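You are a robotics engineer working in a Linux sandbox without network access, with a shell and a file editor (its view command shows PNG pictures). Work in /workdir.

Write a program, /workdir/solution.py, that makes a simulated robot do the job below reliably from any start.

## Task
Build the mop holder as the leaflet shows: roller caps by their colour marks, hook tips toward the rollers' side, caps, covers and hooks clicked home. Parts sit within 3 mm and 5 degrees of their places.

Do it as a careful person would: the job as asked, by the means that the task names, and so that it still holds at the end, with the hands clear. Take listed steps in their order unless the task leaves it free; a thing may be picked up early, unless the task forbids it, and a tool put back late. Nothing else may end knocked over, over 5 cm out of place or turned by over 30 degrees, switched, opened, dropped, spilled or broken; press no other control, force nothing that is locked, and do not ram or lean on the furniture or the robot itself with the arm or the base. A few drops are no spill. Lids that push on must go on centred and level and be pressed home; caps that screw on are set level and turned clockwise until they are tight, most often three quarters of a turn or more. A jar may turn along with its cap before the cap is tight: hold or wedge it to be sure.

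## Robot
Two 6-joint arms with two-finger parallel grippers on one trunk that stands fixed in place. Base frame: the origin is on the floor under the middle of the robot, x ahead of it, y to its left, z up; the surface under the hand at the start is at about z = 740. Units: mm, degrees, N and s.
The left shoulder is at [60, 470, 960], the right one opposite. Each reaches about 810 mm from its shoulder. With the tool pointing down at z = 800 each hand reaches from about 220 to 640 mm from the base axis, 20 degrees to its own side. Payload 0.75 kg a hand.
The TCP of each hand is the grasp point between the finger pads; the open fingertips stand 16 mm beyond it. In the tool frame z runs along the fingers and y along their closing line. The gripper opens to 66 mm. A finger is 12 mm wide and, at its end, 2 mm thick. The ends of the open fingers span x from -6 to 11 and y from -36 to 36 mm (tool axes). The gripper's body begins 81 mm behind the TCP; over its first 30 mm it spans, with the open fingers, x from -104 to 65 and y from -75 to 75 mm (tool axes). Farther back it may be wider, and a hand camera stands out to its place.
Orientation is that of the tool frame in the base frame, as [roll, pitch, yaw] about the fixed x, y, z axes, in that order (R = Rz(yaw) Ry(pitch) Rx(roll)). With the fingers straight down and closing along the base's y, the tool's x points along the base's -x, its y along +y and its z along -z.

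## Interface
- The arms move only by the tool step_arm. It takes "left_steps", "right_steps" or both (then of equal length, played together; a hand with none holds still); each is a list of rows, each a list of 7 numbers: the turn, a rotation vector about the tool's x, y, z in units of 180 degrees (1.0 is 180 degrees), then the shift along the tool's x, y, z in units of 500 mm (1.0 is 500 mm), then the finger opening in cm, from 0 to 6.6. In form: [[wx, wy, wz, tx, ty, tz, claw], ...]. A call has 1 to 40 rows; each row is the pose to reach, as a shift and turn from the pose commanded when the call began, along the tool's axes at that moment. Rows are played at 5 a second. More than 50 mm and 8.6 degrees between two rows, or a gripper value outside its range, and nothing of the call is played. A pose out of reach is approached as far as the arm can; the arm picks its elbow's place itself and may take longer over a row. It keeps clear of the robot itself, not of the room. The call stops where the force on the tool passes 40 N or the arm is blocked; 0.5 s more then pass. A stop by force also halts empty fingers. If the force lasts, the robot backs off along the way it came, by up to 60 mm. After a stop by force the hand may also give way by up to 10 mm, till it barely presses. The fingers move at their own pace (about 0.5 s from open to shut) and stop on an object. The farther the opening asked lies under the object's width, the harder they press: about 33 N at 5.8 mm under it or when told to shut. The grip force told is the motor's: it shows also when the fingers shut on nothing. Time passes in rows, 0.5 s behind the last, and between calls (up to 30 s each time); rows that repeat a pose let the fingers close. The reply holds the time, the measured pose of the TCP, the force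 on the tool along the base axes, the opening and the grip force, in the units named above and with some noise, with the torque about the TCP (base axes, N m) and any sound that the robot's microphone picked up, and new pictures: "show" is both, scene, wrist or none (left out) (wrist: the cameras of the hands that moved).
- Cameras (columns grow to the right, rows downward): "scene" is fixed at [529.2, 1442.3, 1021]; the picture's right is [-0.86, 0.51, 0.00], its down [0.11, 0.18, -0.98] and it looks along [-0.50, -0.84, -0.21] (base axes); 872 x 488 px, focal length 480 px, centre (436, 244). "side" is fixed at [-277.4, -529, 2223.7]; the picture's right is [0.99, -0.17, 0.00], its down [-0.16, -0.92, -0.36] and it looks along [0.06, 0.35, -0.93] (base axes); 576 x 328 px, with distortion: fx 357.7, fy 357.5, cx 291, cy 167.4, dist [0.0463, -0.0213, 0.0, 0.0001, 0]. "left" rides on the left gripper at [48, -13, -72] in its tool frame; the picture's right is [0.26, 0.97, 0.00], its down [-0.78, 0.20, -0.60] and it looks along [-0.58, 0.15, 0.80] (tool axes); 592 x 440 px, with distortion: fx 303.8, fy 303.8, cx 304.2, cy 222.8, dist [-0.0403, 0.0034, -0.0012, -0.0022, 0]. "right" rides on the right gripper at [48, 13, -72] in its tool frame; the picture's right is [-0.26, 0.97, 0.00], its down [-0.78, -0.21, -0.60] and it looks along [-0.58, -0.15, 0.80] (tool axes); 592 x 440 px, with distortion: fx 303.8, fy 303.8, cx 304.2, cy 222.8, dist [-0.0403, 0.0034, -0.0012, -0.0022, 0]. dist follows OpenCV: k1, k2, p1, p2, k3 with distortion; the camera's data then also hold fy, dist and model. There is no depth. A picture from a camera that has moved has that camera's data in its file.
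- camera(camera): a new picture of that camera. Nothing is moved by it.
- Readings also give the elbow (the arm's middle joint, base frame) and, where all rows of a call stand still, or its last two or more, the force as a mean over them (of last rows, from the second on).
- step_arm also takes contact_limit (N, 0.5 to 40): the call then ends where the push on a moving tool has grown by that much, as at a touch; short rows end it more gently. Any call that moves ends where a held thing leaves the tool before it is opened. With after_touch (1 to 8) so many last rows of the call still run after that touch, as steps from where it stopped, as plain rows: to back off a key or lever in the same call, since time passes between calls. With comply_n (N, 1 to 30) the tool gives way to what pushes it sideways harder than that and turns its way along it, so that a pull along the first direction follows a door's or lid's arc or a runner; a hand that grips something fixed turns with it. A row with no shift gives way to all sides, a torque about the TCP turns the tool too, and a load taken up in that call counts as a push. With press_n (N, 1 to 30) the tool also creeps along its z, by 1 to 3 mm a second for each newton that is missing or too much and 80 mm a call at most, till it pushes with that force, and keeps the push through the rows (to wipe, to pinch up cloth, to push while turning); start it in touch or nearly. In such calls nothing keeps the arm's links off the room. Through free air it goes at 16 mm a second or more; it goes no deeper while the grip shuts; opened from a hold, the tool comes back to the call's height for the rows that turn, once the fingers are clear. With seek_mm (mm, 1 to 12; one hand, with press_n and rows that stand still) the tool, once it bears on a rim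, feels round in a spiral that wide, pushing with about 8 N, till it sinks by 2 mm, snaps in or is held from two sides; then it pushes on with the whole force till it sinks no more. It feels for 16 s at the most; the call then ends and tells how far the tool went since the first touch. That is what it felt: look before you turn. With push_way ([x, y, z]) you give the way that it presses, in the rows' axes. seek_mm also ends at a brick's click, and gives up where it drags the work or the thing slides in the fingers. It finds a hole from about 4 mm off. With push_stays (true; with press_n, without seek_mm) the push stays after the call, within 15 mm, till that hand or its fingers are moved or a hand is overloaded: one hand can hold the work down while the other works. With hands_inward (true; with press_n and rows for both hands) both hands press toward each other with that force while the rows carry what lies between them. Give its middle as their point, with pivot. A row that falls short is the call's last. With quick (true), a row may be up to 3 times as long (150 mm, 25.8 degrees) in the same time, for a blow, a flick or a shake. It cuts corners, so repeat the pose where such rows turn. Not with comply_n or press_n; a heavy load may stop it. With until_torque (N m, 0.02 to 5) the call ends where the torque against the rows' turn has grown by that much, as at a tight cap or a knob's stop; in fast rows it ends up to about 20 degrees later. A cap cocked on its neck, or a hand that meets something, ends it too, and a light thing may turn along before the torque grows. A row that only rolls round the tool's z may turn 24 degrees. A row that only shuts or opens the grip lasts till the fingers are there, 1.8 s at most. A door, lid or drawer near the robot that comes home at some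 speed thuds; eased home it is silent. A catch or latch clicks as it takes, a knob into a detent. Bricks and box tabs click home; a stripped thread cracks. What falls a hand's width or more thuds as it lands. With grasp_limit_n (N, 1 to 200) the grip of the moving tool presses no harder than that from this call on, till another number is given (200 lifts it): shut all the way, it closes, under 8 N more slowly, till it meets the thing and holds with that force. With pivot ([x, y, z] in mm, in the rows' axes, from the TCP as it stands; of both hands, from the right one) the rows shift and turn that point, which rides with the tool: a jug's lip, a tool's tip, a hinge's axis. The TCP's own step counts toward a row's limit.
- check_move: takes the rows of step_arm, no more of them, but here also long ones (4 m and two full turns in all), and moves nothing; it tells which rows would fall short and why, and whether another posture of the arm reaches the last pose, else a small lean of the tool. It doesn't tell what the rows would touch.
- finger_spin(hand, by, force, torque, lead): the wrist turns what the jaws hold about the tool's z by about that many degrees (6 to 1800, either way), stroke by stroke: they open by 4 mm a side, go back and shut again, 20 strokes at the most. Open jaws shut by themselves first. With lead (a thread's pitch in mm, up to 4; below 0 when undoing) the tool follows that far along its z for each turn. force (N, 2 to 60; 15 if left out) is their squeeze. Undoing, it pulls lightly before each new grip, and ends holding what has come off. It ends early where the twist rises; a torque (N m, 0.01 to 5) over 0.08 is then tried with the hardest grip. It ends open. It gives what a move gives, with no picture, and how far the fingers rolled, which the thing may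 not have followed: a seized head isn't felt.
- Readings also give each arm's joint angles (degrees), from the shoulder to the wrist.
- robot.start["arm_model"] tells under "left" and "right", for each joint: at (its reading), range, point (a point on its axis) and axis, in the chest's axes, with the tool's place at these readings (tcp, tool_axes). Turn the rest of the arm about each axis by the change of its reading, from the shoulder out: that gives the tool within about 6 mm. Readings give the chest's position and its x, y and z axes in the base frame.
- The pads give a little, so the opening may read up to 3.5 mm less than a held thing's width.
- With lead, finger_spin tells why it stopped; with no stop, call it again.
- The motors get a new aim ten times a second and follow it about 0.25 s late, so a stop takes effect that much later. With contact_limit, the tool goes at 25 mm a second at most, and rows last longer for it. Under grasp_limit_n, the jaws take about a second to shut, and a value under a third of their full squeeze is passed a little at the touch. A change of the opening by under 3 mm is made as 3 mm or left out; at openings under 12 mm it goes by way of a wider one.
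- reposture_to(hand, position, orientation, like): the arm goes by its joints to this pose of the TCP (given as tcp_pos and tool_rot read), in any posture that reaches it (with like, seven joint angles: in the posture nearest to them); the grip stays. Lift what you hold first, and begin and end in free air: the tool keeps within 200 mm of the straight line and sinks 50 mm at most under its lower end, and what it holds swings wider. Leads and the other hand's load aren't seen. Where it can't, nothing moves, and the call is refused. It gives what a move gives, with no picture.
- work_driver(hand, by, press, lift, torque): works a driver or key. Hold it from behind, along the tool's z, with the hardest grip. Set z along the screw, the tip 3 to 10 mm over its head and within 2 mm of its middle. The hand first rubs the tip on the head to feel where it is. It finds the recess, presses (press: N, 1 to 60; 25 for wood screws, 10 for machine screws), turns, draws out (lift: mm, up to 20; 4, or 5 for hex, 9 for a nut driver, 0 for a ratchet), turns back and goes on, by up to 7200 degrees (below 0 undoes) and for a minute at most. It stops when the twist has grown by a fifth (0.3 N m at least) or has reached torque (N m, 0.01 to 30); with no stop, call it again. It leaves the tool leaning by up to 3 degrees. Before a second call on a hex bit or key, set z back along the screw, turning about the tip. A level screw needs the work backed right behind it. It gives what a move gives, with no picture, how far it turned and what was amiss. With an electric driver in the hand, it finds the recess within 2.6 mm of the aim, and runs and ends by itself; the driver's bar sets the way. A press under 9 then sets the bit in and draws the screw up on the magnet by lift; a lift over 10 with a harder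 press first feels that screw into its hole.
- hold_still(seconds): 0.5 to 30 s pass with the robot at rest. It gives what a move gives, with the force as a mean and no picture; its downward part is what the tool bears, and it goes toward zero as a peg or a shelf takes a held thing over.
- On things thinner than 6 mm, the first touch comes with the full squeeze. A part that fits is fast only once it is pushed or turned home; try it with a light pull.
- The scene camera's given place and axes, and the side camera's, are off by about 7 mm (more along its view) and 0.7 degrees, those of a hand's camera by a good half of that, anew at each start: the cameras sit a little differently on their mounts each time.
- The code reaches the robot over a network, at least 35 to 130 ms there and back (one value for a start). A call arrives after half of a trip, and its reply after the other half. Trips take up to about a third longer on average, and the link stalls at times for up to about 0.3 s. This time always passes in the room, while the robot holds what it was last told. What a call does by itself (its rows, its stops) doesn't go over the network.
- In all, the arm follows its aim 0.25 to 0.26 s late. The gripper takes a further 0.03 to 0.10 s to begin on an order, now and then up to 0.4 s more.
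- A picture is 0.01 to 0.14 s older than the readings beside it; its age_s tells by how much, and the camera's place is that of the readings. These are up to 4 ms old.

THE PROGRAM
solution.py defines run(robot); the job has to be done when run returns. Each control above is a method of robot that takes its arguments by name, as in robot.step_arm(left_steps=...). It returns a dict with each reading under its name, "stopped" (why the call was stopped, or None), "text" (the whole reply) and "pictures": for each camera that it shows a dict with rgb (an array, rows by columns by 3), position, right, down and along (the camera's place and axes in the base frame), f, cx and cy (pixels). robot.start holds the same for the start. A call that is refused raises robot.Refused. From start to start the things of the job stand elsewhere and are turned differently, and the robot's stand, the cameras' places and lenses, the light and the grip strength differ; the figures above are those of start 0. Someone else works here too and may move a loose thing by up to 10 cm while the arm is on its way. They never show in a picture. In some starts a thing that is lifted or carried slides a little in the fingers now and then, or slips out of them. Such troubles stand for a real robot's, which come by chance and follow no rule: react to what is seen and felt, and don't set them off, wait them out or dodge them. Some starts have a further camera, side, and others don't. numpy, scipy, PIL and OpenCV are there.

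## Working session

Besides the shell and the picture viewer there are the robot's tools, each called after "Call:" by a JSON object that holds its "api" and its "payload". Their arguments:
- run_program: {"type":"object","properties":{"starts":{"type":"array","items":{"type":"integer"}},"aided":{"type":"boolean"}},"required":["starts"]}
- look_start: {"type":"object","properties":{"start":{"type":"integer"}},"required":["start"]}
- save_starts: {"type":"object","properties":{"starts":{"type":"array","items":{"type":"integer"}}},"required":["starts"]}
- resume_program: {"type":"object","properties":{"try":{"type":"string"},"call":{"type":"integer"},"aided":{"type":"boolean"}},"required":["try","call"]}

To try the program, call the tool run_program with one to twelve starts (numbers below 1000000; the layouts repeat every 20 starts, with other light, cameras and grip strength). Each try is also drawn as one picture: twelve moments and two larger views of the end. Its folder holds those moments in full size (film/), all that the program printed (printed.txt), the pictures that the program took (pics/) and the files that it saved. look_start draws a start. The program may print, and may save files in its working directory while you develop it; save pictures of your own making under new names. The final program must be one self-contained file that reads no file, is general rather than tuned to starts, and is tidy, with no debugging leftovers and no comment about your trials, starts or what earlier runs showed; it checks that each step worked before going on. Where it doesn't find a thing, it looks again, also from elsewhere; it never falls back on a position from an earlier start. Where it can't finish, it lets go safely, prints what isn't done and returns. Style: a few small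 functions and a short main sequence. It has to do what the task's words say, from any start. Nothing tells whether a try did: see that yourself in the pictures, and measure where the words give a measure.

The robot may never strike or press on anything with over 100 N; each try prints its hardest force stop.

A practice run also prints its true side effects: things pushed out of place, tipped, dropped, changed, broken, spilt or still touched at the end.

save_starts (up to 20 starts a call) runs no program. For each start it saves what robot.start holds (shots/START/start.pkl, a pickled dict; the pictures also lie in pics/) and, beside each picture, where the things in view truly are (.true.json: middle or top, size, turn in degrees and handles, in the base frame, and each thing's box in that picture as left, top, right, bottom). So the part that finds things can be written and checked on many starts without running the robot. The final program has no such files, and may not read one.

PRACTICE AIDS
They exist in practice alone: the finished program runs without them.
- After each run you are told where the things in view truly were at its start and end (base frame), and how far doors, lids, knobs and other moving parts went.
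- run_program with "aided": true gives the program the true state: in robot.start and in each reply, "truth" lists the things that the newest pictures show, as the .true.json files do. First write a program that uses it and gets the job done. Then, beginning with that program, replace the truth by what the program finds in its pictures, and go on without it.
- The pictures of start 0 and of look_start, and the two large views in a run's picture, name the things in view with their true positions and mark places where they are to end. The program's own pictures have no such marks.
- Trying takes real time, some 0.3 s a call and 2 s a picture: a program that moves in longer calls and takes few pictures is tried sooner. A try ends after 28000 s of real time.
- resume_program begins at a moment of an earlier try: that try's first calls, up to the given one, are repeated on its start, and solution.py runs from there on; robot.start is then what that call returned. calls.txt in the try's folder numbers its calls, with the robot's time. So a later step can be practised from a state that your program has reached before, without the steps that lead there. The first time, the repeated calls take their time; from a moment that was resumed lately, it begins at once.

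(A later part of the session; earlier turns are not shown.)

```bash
cd /workdir && cat core.py
```

```text
"""Builds the mop holder: level, rollers, roller caps, hooks and covers, in the leaflet's order.

The hand cameras fit models of the plate and the parts to the edges in their pictures; the same fits teach the
program each arm's errors. Every part is looked at before it is gripped, again in the fingers over its seat, then
lowered by feel and, if it is a push fit, pressed till it is heard to click. Units are mm, degrees and N.
"""
from contextlib import suppress
from functools import lru_cache
from itertools import combinations, cycle, product

import cv2
import numpy as np
from numpy.linalg import inv, norm
from scipy.spatial.transform import Rotation
import sys; sys.path.insert(0, '/workdir'); from dbg import *  #D

# ---------------------------------------------------------------- geometry

TABLE, TRAY_FLOOR, PLATE_TOP = 740.0, 744.0, 752.0


def frame(rot=np.eye(3), pos=(0, 0, 0)):
    m = np.eye(4)
    m[:3, :3], m[:3, 3] = rot, pos
    return m


def shift(x, y, z):
    return frame(pos=(x, y, z))


def turn(axis, degrees):
    c, s = np.cos(np.radians(degrees)), np.sin(np.radians(degrees))
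    i, j = (axis + 1) % 3, (axis + 2) % 3
    m = np.eye(4)
    m[i, i], m[i, j], m[j, i], m[j, j] = c, -s, s, c
    return m


def flat(x, y, z, yaw=0.0):
    return shift(x, y, z) @ turn(2, yaw)


def yaw_of(m):
    return np.degrees(np.arctan2(m[1, 0], m[0, 0]))


def wrap(degrees):
    return (degrees + 180) % 360 - 180


def twist(x):
    """The frame for a shift (mm) and a rotation vector (degrees)."""
    return frame(cv2.Rodrigues(np.radians(x[3:]))[0], x[:3])


def untwist(m):
    return np.r_[m[:3, 3], Rotation.from_matrix(m[:3, :3]).as_rotvec(degrees=True)]


def apply(m, points):
    return np.asarray(points, float) @ m[:3, :3].T + m[:3, 3]


def spread(*sigmas):
    return np.diag(np.square(sigmas, dtype=float))


def axes_cov(pose, *sigmas):
    """Errors given along and about the outer axes, as a covariance in the pose's own."""
    axes = np.kron(np.eye(2), pose[:3, :3])
    return axes.T @ spread(*sigmas) @ axes


# ---------------------------------------------------------------- shapes
# A shape is a list of convex solids, each a look and its corner points.

BRIGHT, DARK = (.33, .34, .33), (-.33, -.34, -.33)
LOOKS = dict(white=[BRIGHT] * 2, black=[DARK] * 2, chrome=[BRIGHT, DARK], slate=[(-1.1, -.1, .85), (-.2, -.2, -.2)],
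             red=[(1, -.5, -.5)] * 2, green=[(-1, 1, -.15)] * 2, blue=[(-.8, -.2, 1)] * 2, lime=[(.4, .6, -1)] * 2)
TOPS = dict(dome=LOOKS['white'], lid=LOOKS['slate'])  # these also show against the solid that they top


def lathe(u, v, *rings):
    a = np.linspace(0, 2 * np.pi, 28, endpoint=False)
    return np.vstack([np.c_[u + r * np.cos(a), v + r * np.sin(a), np.full(len(a), z)] for r, z in rings])


def block(u, v, *layers):
    return np.array([(u + i * a / 2, v + j * b / 2, z) for a, b, z in layers for i in (-1, 1) for j in (-1, 1)])


def moved(m, shape):
    return [(look, apply(m, points)) for look, points in shape]


AXLES = [(u, 12) for u in (-140, -90, -25, 25, 90, 140)]
STUDS = [(u, -28) for u in (-172.5, -57.5, 57.5, 172.5)]
BOSSES = [(-205, 12), (205, 12)]
CRADLE = (57.5, 24)
CAP_TOP = 15.2
MARKS = dict(red=(-115, -28), blue=(0, -28), green=(115, -28))
PLATE = ([(colour, block(*at, (36, 8, .1))) for colour, at in MARKS.items()]
         + [('white', block(0, 41.15, (390, 2, .1)))]
         + [('white', lathe(*at, (5.05, 0), (5.05, 23.9), (4.6, 24.4))) for at in AXLES]
         + [('white', lathe(*at, (3.55, 24.4), (3.55, 32.3), (2.85, 33))) for at in AXLES]
         + [('white', block(*at, (9.7, 9.7, 0), (9.7, 9.7, 9.5), (8.7, 8.7, 10))) for at in STUDS]
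         + [('white', lathe(*at, (6, 0), (6, 7), (5.5, 7.5))) for at in BOSSES]
         + [('black', block(CRADLE[0] + u, CRADLE[1] + v, (a, b, 0), (a, b, 4))) for s in (-1, 1)
            for u, v, a, b in ((17.6 * s, 0, 2, 17.2), (14 * s, 7.6, 9, 2), (14 * s, -7.6, 9, 2))])


def stem():
    """The hook's bent stem, as short tubes between rings."""
    bends = [shift(0, 4.2, 30.5) @ turn(0, -angle) @ shift(0, -7.1, 0) for angle in (0, 36, 71.5)]
    rings = [apply(m, lathe(0, 0, (3.05, 0))) for m in [shift(0, -2.9, 14), *bends, bends[-1] @ shift(0, 0, 10.8)]]
    return [('slate', np.vstack(pair)) for pair in zip(rings, rings[1:])]


SHAPES = dict(
    roller=[('slate', lathe(0, 0, (13.87, 0), (13.87, 23.7)))],
    level=[('lime', block(0, 0, (31.6, 11.7, 0), (31.6, 11.7, 14.3)))],
    hook=[('slate', block(0, 0, (20, 20, 0), (20.9, 20.9, .8), (20.9, 20.9, 14.3), (20, 20, 15.1)))] + stem(),
    cover=[('chrome', lathe(0, 0, (14.05, 10.9), (9.8, 13.8), (4.2, 16)))],
    **{colour: [(colour, lathe(0, 0, (10.4, 0), (10.85, 1), (10.85, 13.2), (9.6, CAP_TOP)))] for colour in MARKS})
HULLS = dict(SHAPES, stray=[(None, lathe(0, 0, (12, 0), (12, 28)))],
             hook=SHAPES['hook'][:1] + [('lid', block(0, 0, (20.9, 20.9, 14.3), (20, 20, 15.1)))] + stem(),
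             cover=[('white', lathe(0, 0, (14, 0), (14, 10.9))), ('dome', SHAPES['cover'][0][1])])
WIDTHS = dict(roller=27.8, level=11.8, hook=21, cover=28, red=21.7, blue=21.7, green=21.7)
MIDDLES = dict(roller=12.5, level=9, hook=8, cover=7, red=8, blue=8, green=8)

PAD_X, TIP_Z = 3.7, 17.0
TIP = np.array([PAD_X, 0, TIP_Z])
FINGER = np.array([(8.7, .1, 17.1), (-1.3, .1, 17.1), (8.7, 1.9, 17.1), (-1.3, 1.9, 17.1),
                   (20, 4.4, -30), (-17.5, 4.4, -30), (18.3, 21.7, -30), (-17.5, 21.7, -30)])
KNUCKLE = np.array([(x, y, z) for x, z in ((19, -30), (29, -42), (32, -55), (-20, -30), (-20, -60)) for y in (3, 30)])


def fingers(opening, solid=FINGER):
    return [('black', (solid + [0, opening / 2, 0]) * [1, side, 1]) for side in (-1, 1)]


class Part:
    def __init__(self, kind, pose):
        self.kind, self.pose, self.sure = kind, pose, True
        self.fit, self.fill = Fit(pose), 0  #D

    def middle(self):
        return apply(self.pose, (0, 0, 8))

    def points(self):
        return apply(self.pose, np.vstack([points for _, points in HULLS[self.kind]]))


class Dropped(Exception):
    """A part has left the fingers."""


class Stuck(Exception):
    """The job can't go on."""


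# ---------------------------------------------------------------- pictures

def colours(tint):
    """Masks for the colours, from the logarithms of red and of blue over green."""
    red, blue = tint[..., 0], tint[..., 1]
    return dict(red=(red > .45) & (blue > -red / 2), green=(red < -.3) & (blue < -.1), blue=blue - red > .55,
                lime=(blue < -.55) & (abs(red + .08) < .12), khaki=(abs(blue + .26) < .15) & (abs(red - .09) < .1))


class View:
    """One picture of a hand's camera."""

    def __init__(self, picture):
        self.rgb = picture['rgb']
        self.smooth = cv2.GaussianBlur(self.rgb.astype(np.float32), (0, 0), .7)
        self.tint = np.log((self.smooth[..., ::2] + 8) / (self.smooth[..., 1:2] + 8))
        self.f, self.centre = picture['f'], np.array([picture['cx'], picture['cy']])
        self.dist = np.array(picture.get('dist', np.zeros(5)))
        self.size = np.array(self.rgb.shape[1::-1])
        self.hidden = np.zeros(self.rgb.shape[:2], bool)

    def camera(self):
        return self.arm.pose(self.q) @ self.arm.mount

    def ground(self, uv, z):
        """The points at height z that these pixels show."""
        camera = self.camera()
        rays = self.ray(uv) @ camera[:3, :3].T
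        return camera[:3, 3] + rays * (z - camera[2, 3]) / np.minimum(rays[..., 2:], -.05)

    def patches(self, mask, z):
        """The patches of a mask as rectangles on a level plane: middle, length, width and heading."""
        for contour in cv2.findContours(mask.astype(np.uint8), cv2.RETR_EXTERNAL, cv2.CHAIN_APPROX_SIMPLE)[0]:
            if cv2.contourArea(contour) > 20:
                middle, (a, b), angle = cv2.minAreaRect(self.ground(contour[:, 0], z)[:, :2].astype(np.float32))
                yield np.array(middle), max(a, b), min(a, b), angle + 90 * (a < b)

    def pixels(self, n):
        x, y = n[..., 0], n[..., 1]
        k1, k2, p1, p2 = self.dist[:4]
        r = x * x + y * y
        k = 1 + k1 * r + k2 * r * r
        return np.stack([x * k + 2 * p1 * x * y + p2 * (r + 2 * x * x),
                         y * k + p1 * (r + 2 * y * y) + 2 * p2 * x * y], -1) * self.f + self.centre

    def project(self, points):
        return self.pixels(np.clip(points[..., :2] / np.maximum(points[..., 2:], 1), -2.5, 2.5))

    def ray(self, uv):
        n = aim = (np.asarray(uv, float) - self.centre) / self.f
        for _ in range(5):
            n = n + aim - (self.pixels(n) - self.centre) / self.f
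        return np.concatenate([n, np.ones_like(n[..., :1])], -1)

    def cover(self, pose, shape, margin=0):
        """The pixels that a shape takes up, given its pose in the camera's frame."""
        mask = np.zeros(self.hidden.shape, np.uint8)
        for _, points in shape:
            rim = self.rim(pose, points, 8)
            if rim is not None and len(rim[0]) > 2:
                polygon = [np.round(rim[1]).astype(np.int32)]
                cv2.fillPoly(mask, polygon, 1)
                if margin:
                    cv2.polylines(mask, polygon, True, 1, 2 * margin)
        return mask > 0

    def rim(self, pose, points, step):
        """Samples of a convex solid's outline: its points, their pixels and outward normals."""
        seen = apply(pose, points)
        if seen[:, 2].min() < 3:
            return None
        n = seen[:, :2] / seen[:, 2:]
        if (n.min(0) > (1.15, .85)).any() or (n.max(0) < (-1.15, -.85)).any():
            return None
        a = cv2.convexHull(n.astype(np.float32), returnPoints=False)[:, 0]
        b = np.roll(a, -1)
        edge = n[b] - n[a]
        length = norm(edge, axis=1) + 1e-9
        ends = np.r_[0, np.cumsum(length)]
        s = np.arange(step / 2, ends[-1] * self.f, step) / self.f
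        k = np.searchsorted(ends, s) - 1
        t = ((s - ends[k]) / length[k])[:, None]
        a, b = a[k], b[k]
        w = t / seen[b, 2:] / (t / seen[b, 2:] + (1 - t) / seen[a, 2:])
        return (points[a] * (1 - w) + points[b] * w, self.pixels(np.clip(n[a] + edge[k] * t, -1.3, 1.3)),
                edge[k, ::-1] * [1, -1] / length[k, None])

    def outline(self, pose, shape, hidden, step=4):
        """The outline samples of a shape that can be seen, with the colour weights of their edges."""
        rims = [(look, rim) for look, points in shape
                if (rim := self.rim(pose, points, step)) is not None and len(rim[0]) > 2]
        out = [(np.zeros((0, 3)), np.zeros((0, 2)), np.zeros((0, 2)), np.zeros((0, 2, 3)))]
        owners = np.zeros(hidden.shape, np.uint8)
        polygons = [[np.round(rim[1]).astype(np.int32)] for _, rim in rims]
        first, last = owners, owners.copy()
        for k in range(len(rims)):
            cv2.fillPoly(last, polygons[k], k + 1)
            cv2.fillPoly(first, polygons[-1 - k], len(rims) - k)
        for k, (look, (points, uv, normal)) in enumerate(rims):
            if look is None:
                continue
            ok = (uv > 3).all(1) & (uv < self.size - 4).all(1)
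            for reach in (0, 2):
                x, y = np.clip(np.round(uv + reach * normal).astype(int), 0, self.size - 1).T
                ok &= ~hidden[y, x] & (last[y, x] <= k + 1) & (np.isin(first[y, x], (0, k + 1)) | (look in TOPS))
            out.append((points[ok], uv[ok], normal[ok], np.tile({**LOOKS, **TOPS}[look], (ok.sum(), 1, 1))))
        return [np.concatenate(column) for column in zip(*out)]

    def edges(self, uv, normal, weights, reach):
        """For each sample, how far outward the best edge lies and how strong it is."""
        s = np.arange(-reach - 1, reach + 1.01, .5)
        at = (uv[:, None] + normal[:, None] * s[None, :, None]).astype(np.float32)
        line = cv2.remap(self.smooth, at[..., 0], at[..., 1], cv2.INTER_LINEAR, borderMode=cv2.BORDER_REPLICATE)
        fall, s = np.einsum('ijk,ilk->ijl', line[:, :-2] - line[:, 2:], weights).max(2), s[1:-1]
        k = np.argmax((fall * np.exp(-.5 * (s / reach) ** 2))[:, 1:-1], 1) + 1
        a, b, c = (fall[np.arange(len(k)), k + i] for i in (-1, 0, 1))
        return s[k] + .5 * np.clip(.5 * (a - c) / np.minimum(a - 2 * b + c, -1e-3), -1, 1), b

    def fit(self, pose, shape, cov, reaches=(12, 8, 5, 3, 2), hidden=None, step=4):
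        """Draws a shape's outline onto the picture's edges, from a pose known as well as cov says."""
        hidden = self.hidden if hidden is None else hidden
        fit, prior = Fit(pose), inv(cov)
        for reach in reaches:
            points, uv, normal, weights = self.outline(fit.pose, shape, hidden, step)
            if len(uv) < 8:
                return Fit(pose)
            gap, strength = self.edges(uv, normal, weights, reach)
            seen = apply(fit.pose, points)
            slope = np.c_[normal, -(normal * seen[:, :2]).sum(1) / seen[:, 2]] * self.f / seen[:, 2:]
            slope = slope @ fit.pose[:3, :3]
            jac = np.c_[slope, np.radians(np.cross(points, slope))]
            so_far, x = untwist(inv(pose) @ fit.pose), np.zeros(6)
            for width in reach * np.array([1, .7, .5, .35, .3, .3]):
                trust = np.clip(strength / 5, 0, 1) ** 2 / (1 + ((gap - jac @ x) / width) ** 2) ** 2
                fit.info = jac.T @ (jac * trust[:, None])
                x = np.linalg.solve(fit.info + prior, jac.T @ (trust * gap) - prior @ so_far)
            fit.pose = fit.pose @ twist(x)
            good = (strength > 2.5) & (abs(gap - jac @ x) < np.hypot(1.1, .55 * self.f / seen[:, 2]))
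            fit.hits, fit.share = good.sum(), good.mean()
            fit.dbg = (uv, normal, gap - jac @ x, strength, good)  #D
        return fit


class Fit:
    """A fitted pose, the information on it, and the number and share of outline samples that met an edge."""

    def __init__(self, pose):
        self.pose, self.info, self.hits, self.share = pose, np.zeros((6, 6)), 0, 0.0

    def merit(self):
        return self.hits * self.share


# ---------------------------------------------------------------- kinematics

SHOULDERS = dict(left=np.array([60, 470, 960.]), right=np.array([60, -470, 960.]))
JOINT_AXES = (2, 1, 1, 2, 1, 2)
LINKS = [shift(0, 0, 0), shift(59.5, 0, 300), shift(0, 0, 200), shift(0, 0, 100), shift(0, 0, 199.8), shift(0, 0, 0)]
STIFFNESS = np.array([3.6, 3.6, 3.6, 2.3, 2.3, 1])
SLACK = np.array([.12, .15, .3, .2, .2, .15])
LOWEST, HIGHEST = np.array([-120, -60, 30, -120, 15, -170]), np.array([120, 67, 165, 120, 120, 170])


def forward(side, q):
    m = shift(*SHOULDERS[side])
    for axis, angle, link in zip(JOINT_AXES, q, LINKS):
        m = m @ turn(axis, angle) @ link
    return m


def inverse(side, m):
    wrist = m[:3, 3] - 199.8 * m[:3, 2] - SHOULDERS[side]
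    upper, crank = np.hypot(59.5, 300), np.arctan2(59.5, 300)
    bend = np.arccos(np.clip((wrist @ wrist - upper ** 2 - 300 ** 2) / (600 * upper), -1, 1))
    lift = np.arctan2(norm(wrist[:2]), wrist[2]) - np.arctan2(300 * np.sin(bend), upper + 300 * np.cos(bend))
< truncated lines 338-374 >
...ns(q[1] + 11.2)) + 300 * np.sin(np.radians(q[1] + q[2]))
    return (np.array([-.15, reach / 1150, -.15, -.15, -.15, -.2]),
            np.array([.15, .63 + reach / 240, .55, .15, .25, .2]))


def between(a, b, step=20):
    """Poses along the straight way from a to b, without a."""
    way = untwist(inv(a) @ b)
    n = int(max(norm(way[:3]) / step, norm(way[3:]) / 7)) + 1
    return [a @ twist(way * k / n) for k in range(1, n + 1)]


class Arm:
    """One arm, moved in true coordinates: its joint errors, camera mount and friction are allowed for."""

    ERRORS = [1, 1, 1, 2, 2, 2] + [.2, .2, .2, .5, .5, .3] + [.7, .7, .7, .3, .3, .3] + [2]

    def __init__(self, robot, side):
        self.robot, self.side, self.claw, self.clicks = robot, side, 66.0, 0
        self.sign = np.sign(SHOULDERS[side][1])
        self.errors = np.zeros(len(self.ERRORS))
        self.note(robot.start)
        self.command, self.bias, self.sense, self.load = self.read.copy(), np.zeros(6), np.zeros(6), None
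        picture = robot.start['pictures'][side]
        given = frame(np.c_[picture['right'], picture['down'], picture['along']], picture['position'])
        self.mount = twist(untwist(inv(self.read) @ given))
        self.cast = np.median(View(picture).tint, (0, 1))
        self.resync()

    def note(self, reply):
        self.reply, self.width = reply, reply[self.side + '_gripper_width']
        self.clicks += 'snap' in str(reply.get('heard'))
        if reply.get('heard'): say('   heard', reply['heard'])  #D
        rot = Rotation.from_euler('xyz', reply[self.side + '_tool_rot'], degrees=True)
        self.read = frame(rot.as_matrix(), reply[self.side + '_tcp_pos'])
        self.q = inverse(self.side, self.read)

    def joint_errors(self, q, errors):
        return errors[:6] + errors[6:12] * np.sin(np.radians(q - [0, 35, 80, 0, 60, 0]))

    def pose(self, q=None, errors=None):
        """Where the hand truly is at these joint readings."""
        q, errors = self.q if q is None else q, self.errors if errors is None else errors
        return shift(0, 0, errors[18]) @ forward(self.side, q + self.joint_errors(q, errors)) @ twist(errors[12:18])

    def joints(self, pose):
        """The joint readings at which the hand truly has this pose."""
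        true = inverse(self.side, shift(0, 0, -self.errors[18]) @ pose @ inv(twist(self.errors[12:18])))
        return true - self.joint_errors(true - self.errors[:6], self.errors)

    def play(self, commands, claw=None, **options):
        """Sends commanded poses as rows, forty to a call."""
        self.claw = self.claw if claw is None else float(np.clip(claw, 0, 66))
        poses = []
        for command in commands:
            poses += between((poses or [self.command])[-1], command, 46)
        for k in range(0, len(poses), 40):
            steps = [untwist(inv(self.command) @ pose) for pose in poses[k:k + 40]]
            rows = [[*(s[3:] / 180), *(s[:3] / 500), self.claw / 10] for s in steps]
            self.note(self.robot.step_arm(**{self.side + '_steps': rows}, **options))
            self.command = poses[k:k + 40][-1]
            if stopped := self.reply['stopped'] or 'out of reach' in self.reply['text']:
                say('STOPPED', self.side, self.reply['stopped'], tip(self.pose()))  #D
                self.resync()
            if self.load and self.width < WIDTHS[self.load.kind] - 5:
                self.load = None
                raise Dropped
            if stopped:
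                return False
        return True

    def resync(self):
        """Gives the arm an absolute command, so that the steps that follow start from a known one."""
        self.command, self.sense = forward(self.side, self.q - np.mean(dead_band(self.q), 0) - self.bias), np.zeros(6)
        angles = Rotation.from_matrix(self.command[:3, :3]).as_euler('xyz', degrees=True)
        self.note(self.robot.reposture_to(hand=self.side, position=self.command[:3, 3].tolist(),
                                          orientation=angles.tolist(), like=self.reply[self.side + '_joint angles']))

    def room(self, pose):
        """By how many degrees the joints stay within their useful range at this pose."""
        q = self.joints(pose)
        return min((q - LOWEST).min(), (HIGHEST - q).min())

    def follow(self, path, claw=None, **options):
        """Leads the joints along a path of readings, each commanded to the edge of its dead band."""
        commands, last, sense = [], self.q, np.zeros(6)
        lag = self.q - inverse(self.side, self.command) - self.bias
        for q in path:
            rising, falling = dead_band(q)
            moves = abs(q - last) > .015
            sense = np.where(moves, np.sign(q - last), sense)
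            lag = np.where(sense > 0, rising, np.where(sense < 0, falling, lag))
            commands.append(forward(self.side, q - lag - self.bias))
            last = np.where(moves, q, last)
        before, self.sense = self.q, np.where(sense, sense, self.sense)
        if not self.play(commands, claw, **options):
            return False
        went = (sense != 0) & (abs(self.q - before) > .15)
        self.bias = np.clip(self.bias + went * .5 * np.clip(self.q - path[-1], -1, 1), -2, 2)
        return True

    def glide(self, goal, step=20, claw=None):
        """Moves the hand along a straight line."""
        return self.go(between(self.pose(), goal, step), claw)

    def arc(self, a, b):
        """Poses from a to b for long ways: the fingertips go straight, and the hand turns as the joints do."""
        qa, qb = self.joints(a), self.joints(b)
        n = int(max(norm(tip(b) - tip(a)) / 35, norm((qb - qa)[3:] - [0, 0, (qb - qa)[0]]) / 6.5, 1)) + 1
        poses = [self.pose(qa + (qb - qa) * k / n) for k in range(n + 1)]
        return [shift(*tip(a) + (tip(b) - tip(a)) * k / n - tip(pose)) @ pose for k, pose in enumerate(poses)]

    def go(self, poses, claw=None):
        return self.follow([self.joints(pose) for pose in poses], claw)

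    def settle(self, goal, side, height, angle, point=TIP):
        """Corrects the hand, three times at most, till a point of it and its attitude are within these limits."""
        def miss(q):
            pose = self.pose(q)
            rot = Rotation.from_matrix(goal[:3, :3] @ pose[:3, :3].T).as_rotvec(degrees=True)
            return np.r_[apply(goal, point) - apply(pose, point), rot] / [side, side, height, angle, angle, angle]
        for _ in range(3):
            e = miss(self.q)
            if max(norm(e[:2]), abs(e[2]), norm(e[3:])) < 1:
                break
            jac = np.array([(e - miss(self.q + .01 * unit)) / .01 for unit in np.eye(6)]).T
            step = np.linalg.solve(jac.T @ jac + np.diag([3, 3, 1, .1, .1, .1]) * min(1, 4 / norm(e) ** 2), jac.T @ e)
            if not self.follow([self.q + step / max(1, abs(step).max() / 3)]):
                break

    def inch(self, point, step):
        """Moves a point of the hand a short step by shoulder and wrist; the other joints rest in their slack."""
        at = apply(self.pose(), point)
        jac = np.array([apply(self.pose(self.q + .01 * unit), point) - at for unit in np.eye(6)]).T / .01
        turns = np.zeros(6)
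        turns[[1, 3, 4]] = np.linalg.solve(jac[:, [1, 3, 4]], step)
        if turns[1] < .05:
            turns[[1, 3, 4]] = 0, *np.linalg.solve(jac[:2, 3:5], step[:2])
        sense, command = np.sign(turns) * (abs(turns) > .05), inverse(self.side, self.command)
        if sense[1]:
            command[1] = max(command[1], (self.q - dead_band(self.q)[0] - self.bias)[1] - .3)
        turns, self.sense = turns * abs(sense) + (sense - self.sense) * SLACK, sense
        self.play([forward(self.side, command + turns)])

    def wiggle(self, degrees):
        """Leads the fingertips once round a small circle with the wrist."""
        middle = inverse(self.side, self.command)
        angles = np.linspace(0, 2.5 * np.pi, 16)
        turns = [(0, 0, 0, np.cos(a) / np.sin(np.radians(middle[4])), np.sin(a), 0) for a in angles] + [np.zeros(6)] * 2
        self.play([forward(self.side, middle + degrees * np.array(t)) for t in turns])

    def push(self, goal, force, rows=4):
        """Commands a pose and, beyond it, the give of each joint under a downward force at the fingertips."""
        q = self.joints(goal)
        arm = goal[:3, :3] @ TIP
        jac = jacobian(self.side, q)
        torque = -force * (np.degrees(jac[2]) + np.cross(jac[3:].T, arm)[:, 2]) / 1000
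        rising, falling = dead_band(q)
        lag = (rising + falling) / 2 + (rising - falling) / 2 * np.clip(torque * 3, -1, 1)
        start, end = inverse(self.side, self.command), q - lag - self.bias + torque / STIFFNESS
        return self.play([forward(self.side, start + (end - start) * min(k / rows, 1)) for k in range(1, rows + 2)])

    def grip(self, opening):
        self.play([self.command] * 2, opening)
        return self.width

    def look(self):
        return self.view(self.robot.camera(camera=self.side)['pictures'][self.side])

    def view(self, picture):
        view = View(picture)
        view.q, view.arm, view.opening = self.q, self, self.width
        view.hidden = view.cover(inv(self.mount), fingers(self.width) + fingers(self.width, KNUCKLE), 4)
        for side in np.s_[:, :100], np.s_[:, -100:]:  # the gripper's body fills the lower corners
            view.hidden[side] = np.maximum.accumulate(view.hidden[side])
        if self.load:
            self.see_load(view)
            view.hidden |= view.cover(inv(self.mount) @ self.load.pose, HULLS[self.load.kind], 4)
        return view

    def see_load(self, view):
        """Finds how the held part sits in the fingers: near where it was, slid down, or a hook another way round."""
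        held, shape = self.load.pose, HULLS[self.load.kind]
        axes = np.kron(np.eye(2), held[:3, :3])  #D
        down = -self.pose()[2, :3] * (1, 0, 1)
        guesses = [shift(*down * mm) @ held for mm in (0, 2.5, 5, 7.5)]
        guesses += [held @ turn(2, angle) for angle in (90, 180, 270) if self.load.kind == 'hook']
        fits = [view.fit(inv(self.mount) @ guess, shape, axes_cov(guess, 1.2, .4, .6, .3, .4, .3), (6, 4, 3, 2), step=3)
                for guess in guesses]
        fit = max(fits, key=lambda fit: fit.share + .15 * (fit is fits[0]))
        say('   in hand', fit.hits, *['%.2f' % f.share for f in fits], axes @ untwist(inv(held) @ self.mount @ fit.pose), 'SLID' if fit is not fits[0] else ''); note(view, fit, held=held, kind=self.load.kind)  #D
        if fit.share > .6:
            self.load.pose = self.mount @ fit.pose

    def sight(self, point, distance, yaw, lean):
        """A pose from which the camera sees a point, leaning as little beyond lean as the reach allows."""
        for lean in range(lean, 60, 5):
            hand = hand_at((0, 0, 0), yaw, lean)
            hand = shift(*(point - apply(hand @ self.mount, (0, -.22 * distance, distance)))) @ hand
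            if self.room(hand) > 4:
                return hand

    def heading(self, point):
        x, y = point[:2] - SHOULDERS[self.side][:2]
        return np.degrees(np.arctan2(y, x))

    def find_mount(self, view):
        """Finds the camera's place on the hand from the outline of the open fingertips."""
        hand = inv(self.mount)
        far = np.ones(view.hidden.shape, np.uint8)
        for pixel in view.project(apply(hand, [(PAD_X, y * view.opening / 2, TIP_Z) for y in (-1, 1)])):
            cv2.circle(far, tuple(pixel.astype(int)), 120, 0, -1)
        fit = view.fit(hand, fingers(view.opening), spread(5, 5, 5, .15, .15, .15),
                       (36, 36, 28, 20, 14, 9, 6, 4, 3, 2), far > 0, 3)
        say(self.side, 'mount', '%.2f' % fit.share, inv(fit.pose)[:3, 3])  #D
        if fit.share > .75:
            self.mount = inv(fit.pose)
        return fit.share > .75


class Tracker:
    """What is known of the plate's place and, from every sight of it, of both arms' errors."""

    def __init__(self, robot):
        self.arms = [Arm(robot, side) for side in SHOULDERS]
        self.state = np.r_[np.zeros(2 * len(Arm.ERRORS)), 480, 0, -90]  # the first look goes straight ahead
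        self.cov = spread(*Arm.ERRORS, *Arm.ERRORS, 50, 50, 10)
        self.placed = []

    def plate(self, state=None):
        x, y, yaw = (self.state if state is None else state)[-3:]
        return flat(x, y, PLATE_TOP, yaw)

    def errors_of(self, arm, state):
        return np.split(state[:-3], 2)[self.arms.index(arm)]

    def doubt_plate(self, mm):
        self.cov[-3:, -3:] += spread(mm, mm, mm / 4)

    def fit_plate(self, view, state, cov, reaches):
        def expected(s):
            return inv(view.arm.pose(view.q, self.errors_of(view.arm, s)) @ view.arm.mount) @ self.plate(s)
        pose = expected(state)
        jac = np.array([untwist(inv(pose) @ expected(state + .01 * unit)) / .01 for unit in np.eye(len(state))]).T
        doubt = jac @ cov @ jac.T + spread(.3, .3, .3, .08, .08, .08)
        fit = view.fit(pose, PLATE + self.placed, doubt, reaches)
        gain = cov @ jac.T @ inv(doubt)
        fit.state = state + gain @ untwist(inv(pose) @ fit.pose)
        fit.cov = cov - gain @ (doubt - inv(inv(doubt) + fit.info / 2)) @ gain.T
        return fit

    def see_plate(self, view):
        """Fits the plate where it is thought to be, or else nearby or where its colour marks suggest."""
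        fit = self.fit_plate(view, self.state, self.cov, (8, 5, 3, 2, 2))
        if fit.share < .85:
            cov = self.cov + spread(*np.zeros(len(self.state) - 3), 12, 12, 3)
            other = max((self.fit_plate(view, np.r_[self.state[:-3], place], cov, (24, 16, 10, 6, 4, 3, 2))
                         for place in [self.state[-3:], *plate_guesses(view)]), key=Fit.merit)
            fit = other if other.merit() > 1.2 * fit.merit() else fit
        say('   plate', fit.hits, '%.2f' % fit.share, fit.state[-3:], fit.state[-3:] - self.state[-3:]); note(view, plate=(self.plate(), list(self.placed)))  #D
        note(view, fit)  #D
        if fit.share < .6 or fit.hits < 60:
            return None
        self.state, self.cov = fit.state, (fit.cov + fit.cov.T) / 2
        for arm in self.arms:
            arm.errors = self.errors_of(arm, self.state)
        return view.camera() @ fit.pose


def plate_guesses(view):
    """Places of the plate (x, y, yaw) that agree with two of its colour marks."""
    masks = colours(view.tint - view.arm.cast)
    marks = [(np.array(MARKS[colour]), middle) for colour in MARKS
             for middle, length, width, _ in view.patches(masks[colour] & ~view.hidden, PLATE_TOP)
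             if 24 < length < 48 and 3 < width < 14]
    for (a, p), (b, q) in combinations(marks, 2):
        if .8 * norm(b - a) < norm(q - p) < 1.2 * norm(b - a):
            yaw = np.degrees(np.arctan2(*(q - p)[::-1]))
            yield [*((p + q) / 2 - turn(2, yaw)[:2, :2] @ (a + b) / 2), yaw]
```

```bash
cd /workdir && cat find.py
```

```text
from core import *  #X

# ---------------------------------------------------------------- finding loose parts

CORNER, CELLS = np.array([160, -740]), (620, 1440)
GRID = np.stack(np.meshgrid(*map(np.arange, CELLS), indexing='ij'), -1) + CORNER
SIGHT = 754.0
YAWS = dict(hook=range(0, 360, 15), level=range(0, 180, 15))
LYING = {kind: [shift(0, 0, WIDTHS[kind] / 2) @ turn(1, 90)] for kind in ('roller', 'hook', *MARKS)}
LYING['hook'] += [LYING['hook'][0] @ turn(2, angle) for angle in (90, 180, 270)]


def paint(image, points, value, corner=CORNER):
    """Fills the convex hull of table points in a map of one pixel a millimetre."""
    hull = cv2.convexHull(np.round((points[:, :2] - corner)[:, ::-1] * 8).astype(np.int32))
    return cv2.fillConvexPoly(image, hull, value, shift=3)


def upright(pose):
    return pose[2, 2] > .9


def inverted(pose):
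    return pose[2, 2] < -.9


def square(size):
    return np.ones((size, size), np.uint8)


def disc(size):
    return cv2.getStructuringElement(cv2.MORPH_ELLIPSE, (size, size))


class Plan:
    """A picture laid flat on the table, one pixel a millimetre, with a mask for each look."""

    def __init__(self, view, fallen=()):
        self.view, self.camera, self.fallen = view, view.camera(), fallen
        self.tried = []  #D
        uv = view.project(apply(inv(self.camera), np.dstack([GRID, np.full(CELLS, SIGHT)])[::4, ::4] + [1.5, 1.5, 0]))
        uv = cv2.resize(uv.astype(np.float32), CELLS[::-1])
        self.seen = cv2.remap(np.uint8(~view.hidden), uv, None, cv2.INTER_NEAREST) > 0
        self.seen &= norm(GRID - self.camera[:2, 3], axis=2) < max(1.5 * (self.camera[2, 3] - SIGHT), 190)
        rgb = cv2.remap(view.smooth, uv, None, cv2.INTER_LINEAR) + 8
        tint = np.log(rgb[..., ::2] / rgb[..., 1:2]) - view.arm.cast
        self.masks, cool, grey = colours(tint), cv2.blur(tint[..., 1] - tint[..., 0], (3, 3)), rgb.mean(2) * self.seen
        light = cv2.morphologyEx(rgb.mean(2), cv2.MORPH_OPEN, square(13)) * self.seen
        light = cv2.morphologyEx(light, cv2.MORPH_CLOSE, square(41))
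        halfway = np.clip(cv2.morphologyEx(cool, cv2.MORPH_OPEN, square(41)) / 2 + .09, -.08, .2)
        shade = grey / (light + 1)
        self.masks['slate'] = (cool - halfway > (shade - .6) / 2.5) & (shade < .8) & (cool < .45) & (tint[..., 0] > -.2)
        grey = cv2.morphologyEx(grey, cv2.MORPH_CLOSE, disc(9)) + 300 * ~self.seen
        self.masks['chrome'] = (grey > 1.15 * cv2.morphologyEx(grey, cv2.MORPH_OPEN, disc(33))) & (abs(cool) < .14)

    def shadow(self, points):
        """Where points show in the plan."""
        eye = self.camera[:3, 3]
        return eye + (points - eye) * (SIGHT - eye[2]) / np.minimum(points[:, 2:] - eye[2], -1)

    def draw(self, image, pose, shape, value, corner=CORNER):
        for _, points in shape:
            paint(image, self.shadow(apply(pose, points)), value, corner)
        return image

    def shows(self, part):
        """Whether a part is in view with a margin all round."""
        area = cv2.dilate(self.draw(np.zeros(CELLS, np.uint8), part.pose, HULLS[part.kind], 1), disc(7)) > 0
        return area.any() and self.seen[area].mean() > .97

    def match(self, mask, cell, kind, floor):
        """The resting poses of a kind that best cover the mask near a cell."""
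        patch = cv2.getRectSubPix(mask, (141, 141), tuple(map(float, cell[::-1])))
        middle = GRID[cell]
        for rest in [np.eye(4)] + LYING.get(kind, []) * (kind in ('hook', *self.fallen)):
            scored = []
            for yaw in YAWS.get(kind, [0] if upright(rest) else YAWS['level']):
                pose = flat(*middle, floor, yaw) @ rest
                pose = shift(*middle - self.shadow(apply(pose, [(0, 0, 8)]))[0, :2], 0) @ pose
                template = self.draw(np.zeros((121, 121), np.float32), pose, SHAPES[kind], 1, middle - 60)
                _, score, _, at = cv2.minMaxLoc(cv2.matchTemplate(patch, template, cv2.TM_CCORR))
                scored.append((score, shift(at[1] - 10, at[0] - 10, 0) @ pose))
            yield from (pose for _, pose in sorted(scored, key=lambda pair: -pair[0])[:5 if upright(rest) else 2])

    def trace(self, mask, kind, pose):
        """Fits a part's outline from a rough pose, and scores how well it covers the mask."""
        cov = axes_cov(pose, 2, 2, 1, .3, .3, 8 * (kind in YAWS or not upright(pose)) + .1)
        fit = self.view.fit(inv(self.camera) @ pose, SHAPES[kind], cov, (4, 3, 2, 2), step=2)
        part = Part(kind, self.camera @ fit.pose)
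        inside = mask[self.draw(np.zeros(CELLS, np.uint8), part.pose, SHAPES[kind], 1) > 0]
        part.fit, part.fill, part.score = fit, inside.mean(), inside.sum() * (.5 + fit.share)
        part.score *= 1 + .1 * upright(pose)
        return part

    def convinces(self, part, look, floor):
        """Whether a part meets its edges, fills its outline and stands out; one fallen on the plate may lie askew."""
        if floor == PLATE_TOP:
            return part.kind in self.fallen and part.fill > .6
        area = self.draw(np.zeros(CELLS, np.uint8), part.pose, SHAPES[part.kind], 1)
        ring = cv2.dilate(area, disc(17)) > cv2.dilate(area, disc(7))
        spill = (self.masks[look] * self.seen + .5 * ~self.seen)[ring].mean()
        return part.fit.share > .5 and part.fit.share + part.fill - spill > 1.27

    def hollow(self, part):
        """Whether a standing cap shows its dark hole, and so is on its head."""
        rings = self.view.project(apply(inv(self.camera) @ part.pose, lathe(0, 0, (2, CAP_TOP), (7.5, CAP_TOP))))
        light = cv2.remap(self.view.smooth, np.float32(rings).reshape(2, -1, 2), None, cv2.INTER_LINEAR).max(2)
        part.hole = (np.median(light[0]) + .01) / (np.median(light[1]) + .01)  #D
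        if part.hole < .85: say('   HOLE', '%.2f' % part.hole, self.shows(part))  #D
        return np.median(light[0]) < .75 * np.median(light[1]) and self.shows(part)

    def parts(self, floor, kinds):
        """The parts of these kinds that rest where the floor's height is known."""
        found, strays, looks = [], [], {kind: SHAPES[kind][0][0] for kind in kinds}
        for look in dict.fromkeys(looks.values()):
            mask = self.seen * (np.clip(3 * cv2.blur(np.float32(self.masks[look]), (5, 5)), 0, 1) * 2 - 1)
            left = np.float32(self.masks[look] & self.seen)
            for _ in range(30):
                fill = cv2.blur(cv2.blur(left, (11, 11)), (7, 7)) * (floor > 0)
                cell = np.unravel_index(fill.argmax(), CELLS)
                if fill[cell] < .7:
                    break
                cv2.circle(left, tuple(map(int, cell[::-1])), 12, 0, -1)
                part = max((self.trace(mask, kind, pose) for kind in looks if looks[kind] == look
                            for pose in self.match(mask, cell, kind, floor[cell])), key=lambda part: part.score)
                self.tried.append(part)  #D
                if self.convinces(part, look, floor[cell]):
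                    found.append(part)
                    self.draw(left, part.pose, SHAPES[part.kind], 0)
                    self.draw(mask, part.pose, SHAPES[part.kind], -1)
                    if part.kind in MARKS and upright(part.pose) and self.hollow(part):
                        part.pose = part.pose @ shift(0, 0, CAP_TOP) @ turn(1, 180)
                elif look != 'chrome' and fill[cell] > .85:
                    strays.append(Part('stray', shift(*GRID[cell], floor[cell])))
        return found + [stray for stray in strays if all(norm(stray.middle() - part.middle()) > 18 for part in found)]


def find_tray(plan):
    """The pose of the khaki tray in a plan."""
    mask = cv2.morphologyEx(np.uint8(plan.masks['khaki'] & plan.seen), cv2.MORPH_OPEN, disc(5))
    for contour in cv2.findContours(mask, cv2.RETR_EXTERNAL, cv2.CHAIN_APPROX_SIMPLE)[0]:
        middle, size, angle = cv2.minAreaRect(np.float32(contour[:, 0, ::-1] + CORNER))
        if abs(max(size) - 300) < 25 and abs(min(size) - 168) < 20:
            return flat(*middle, TABLE, (angle + 90 * (size[0] < size[1]) + 90) % 180 - 90)
```

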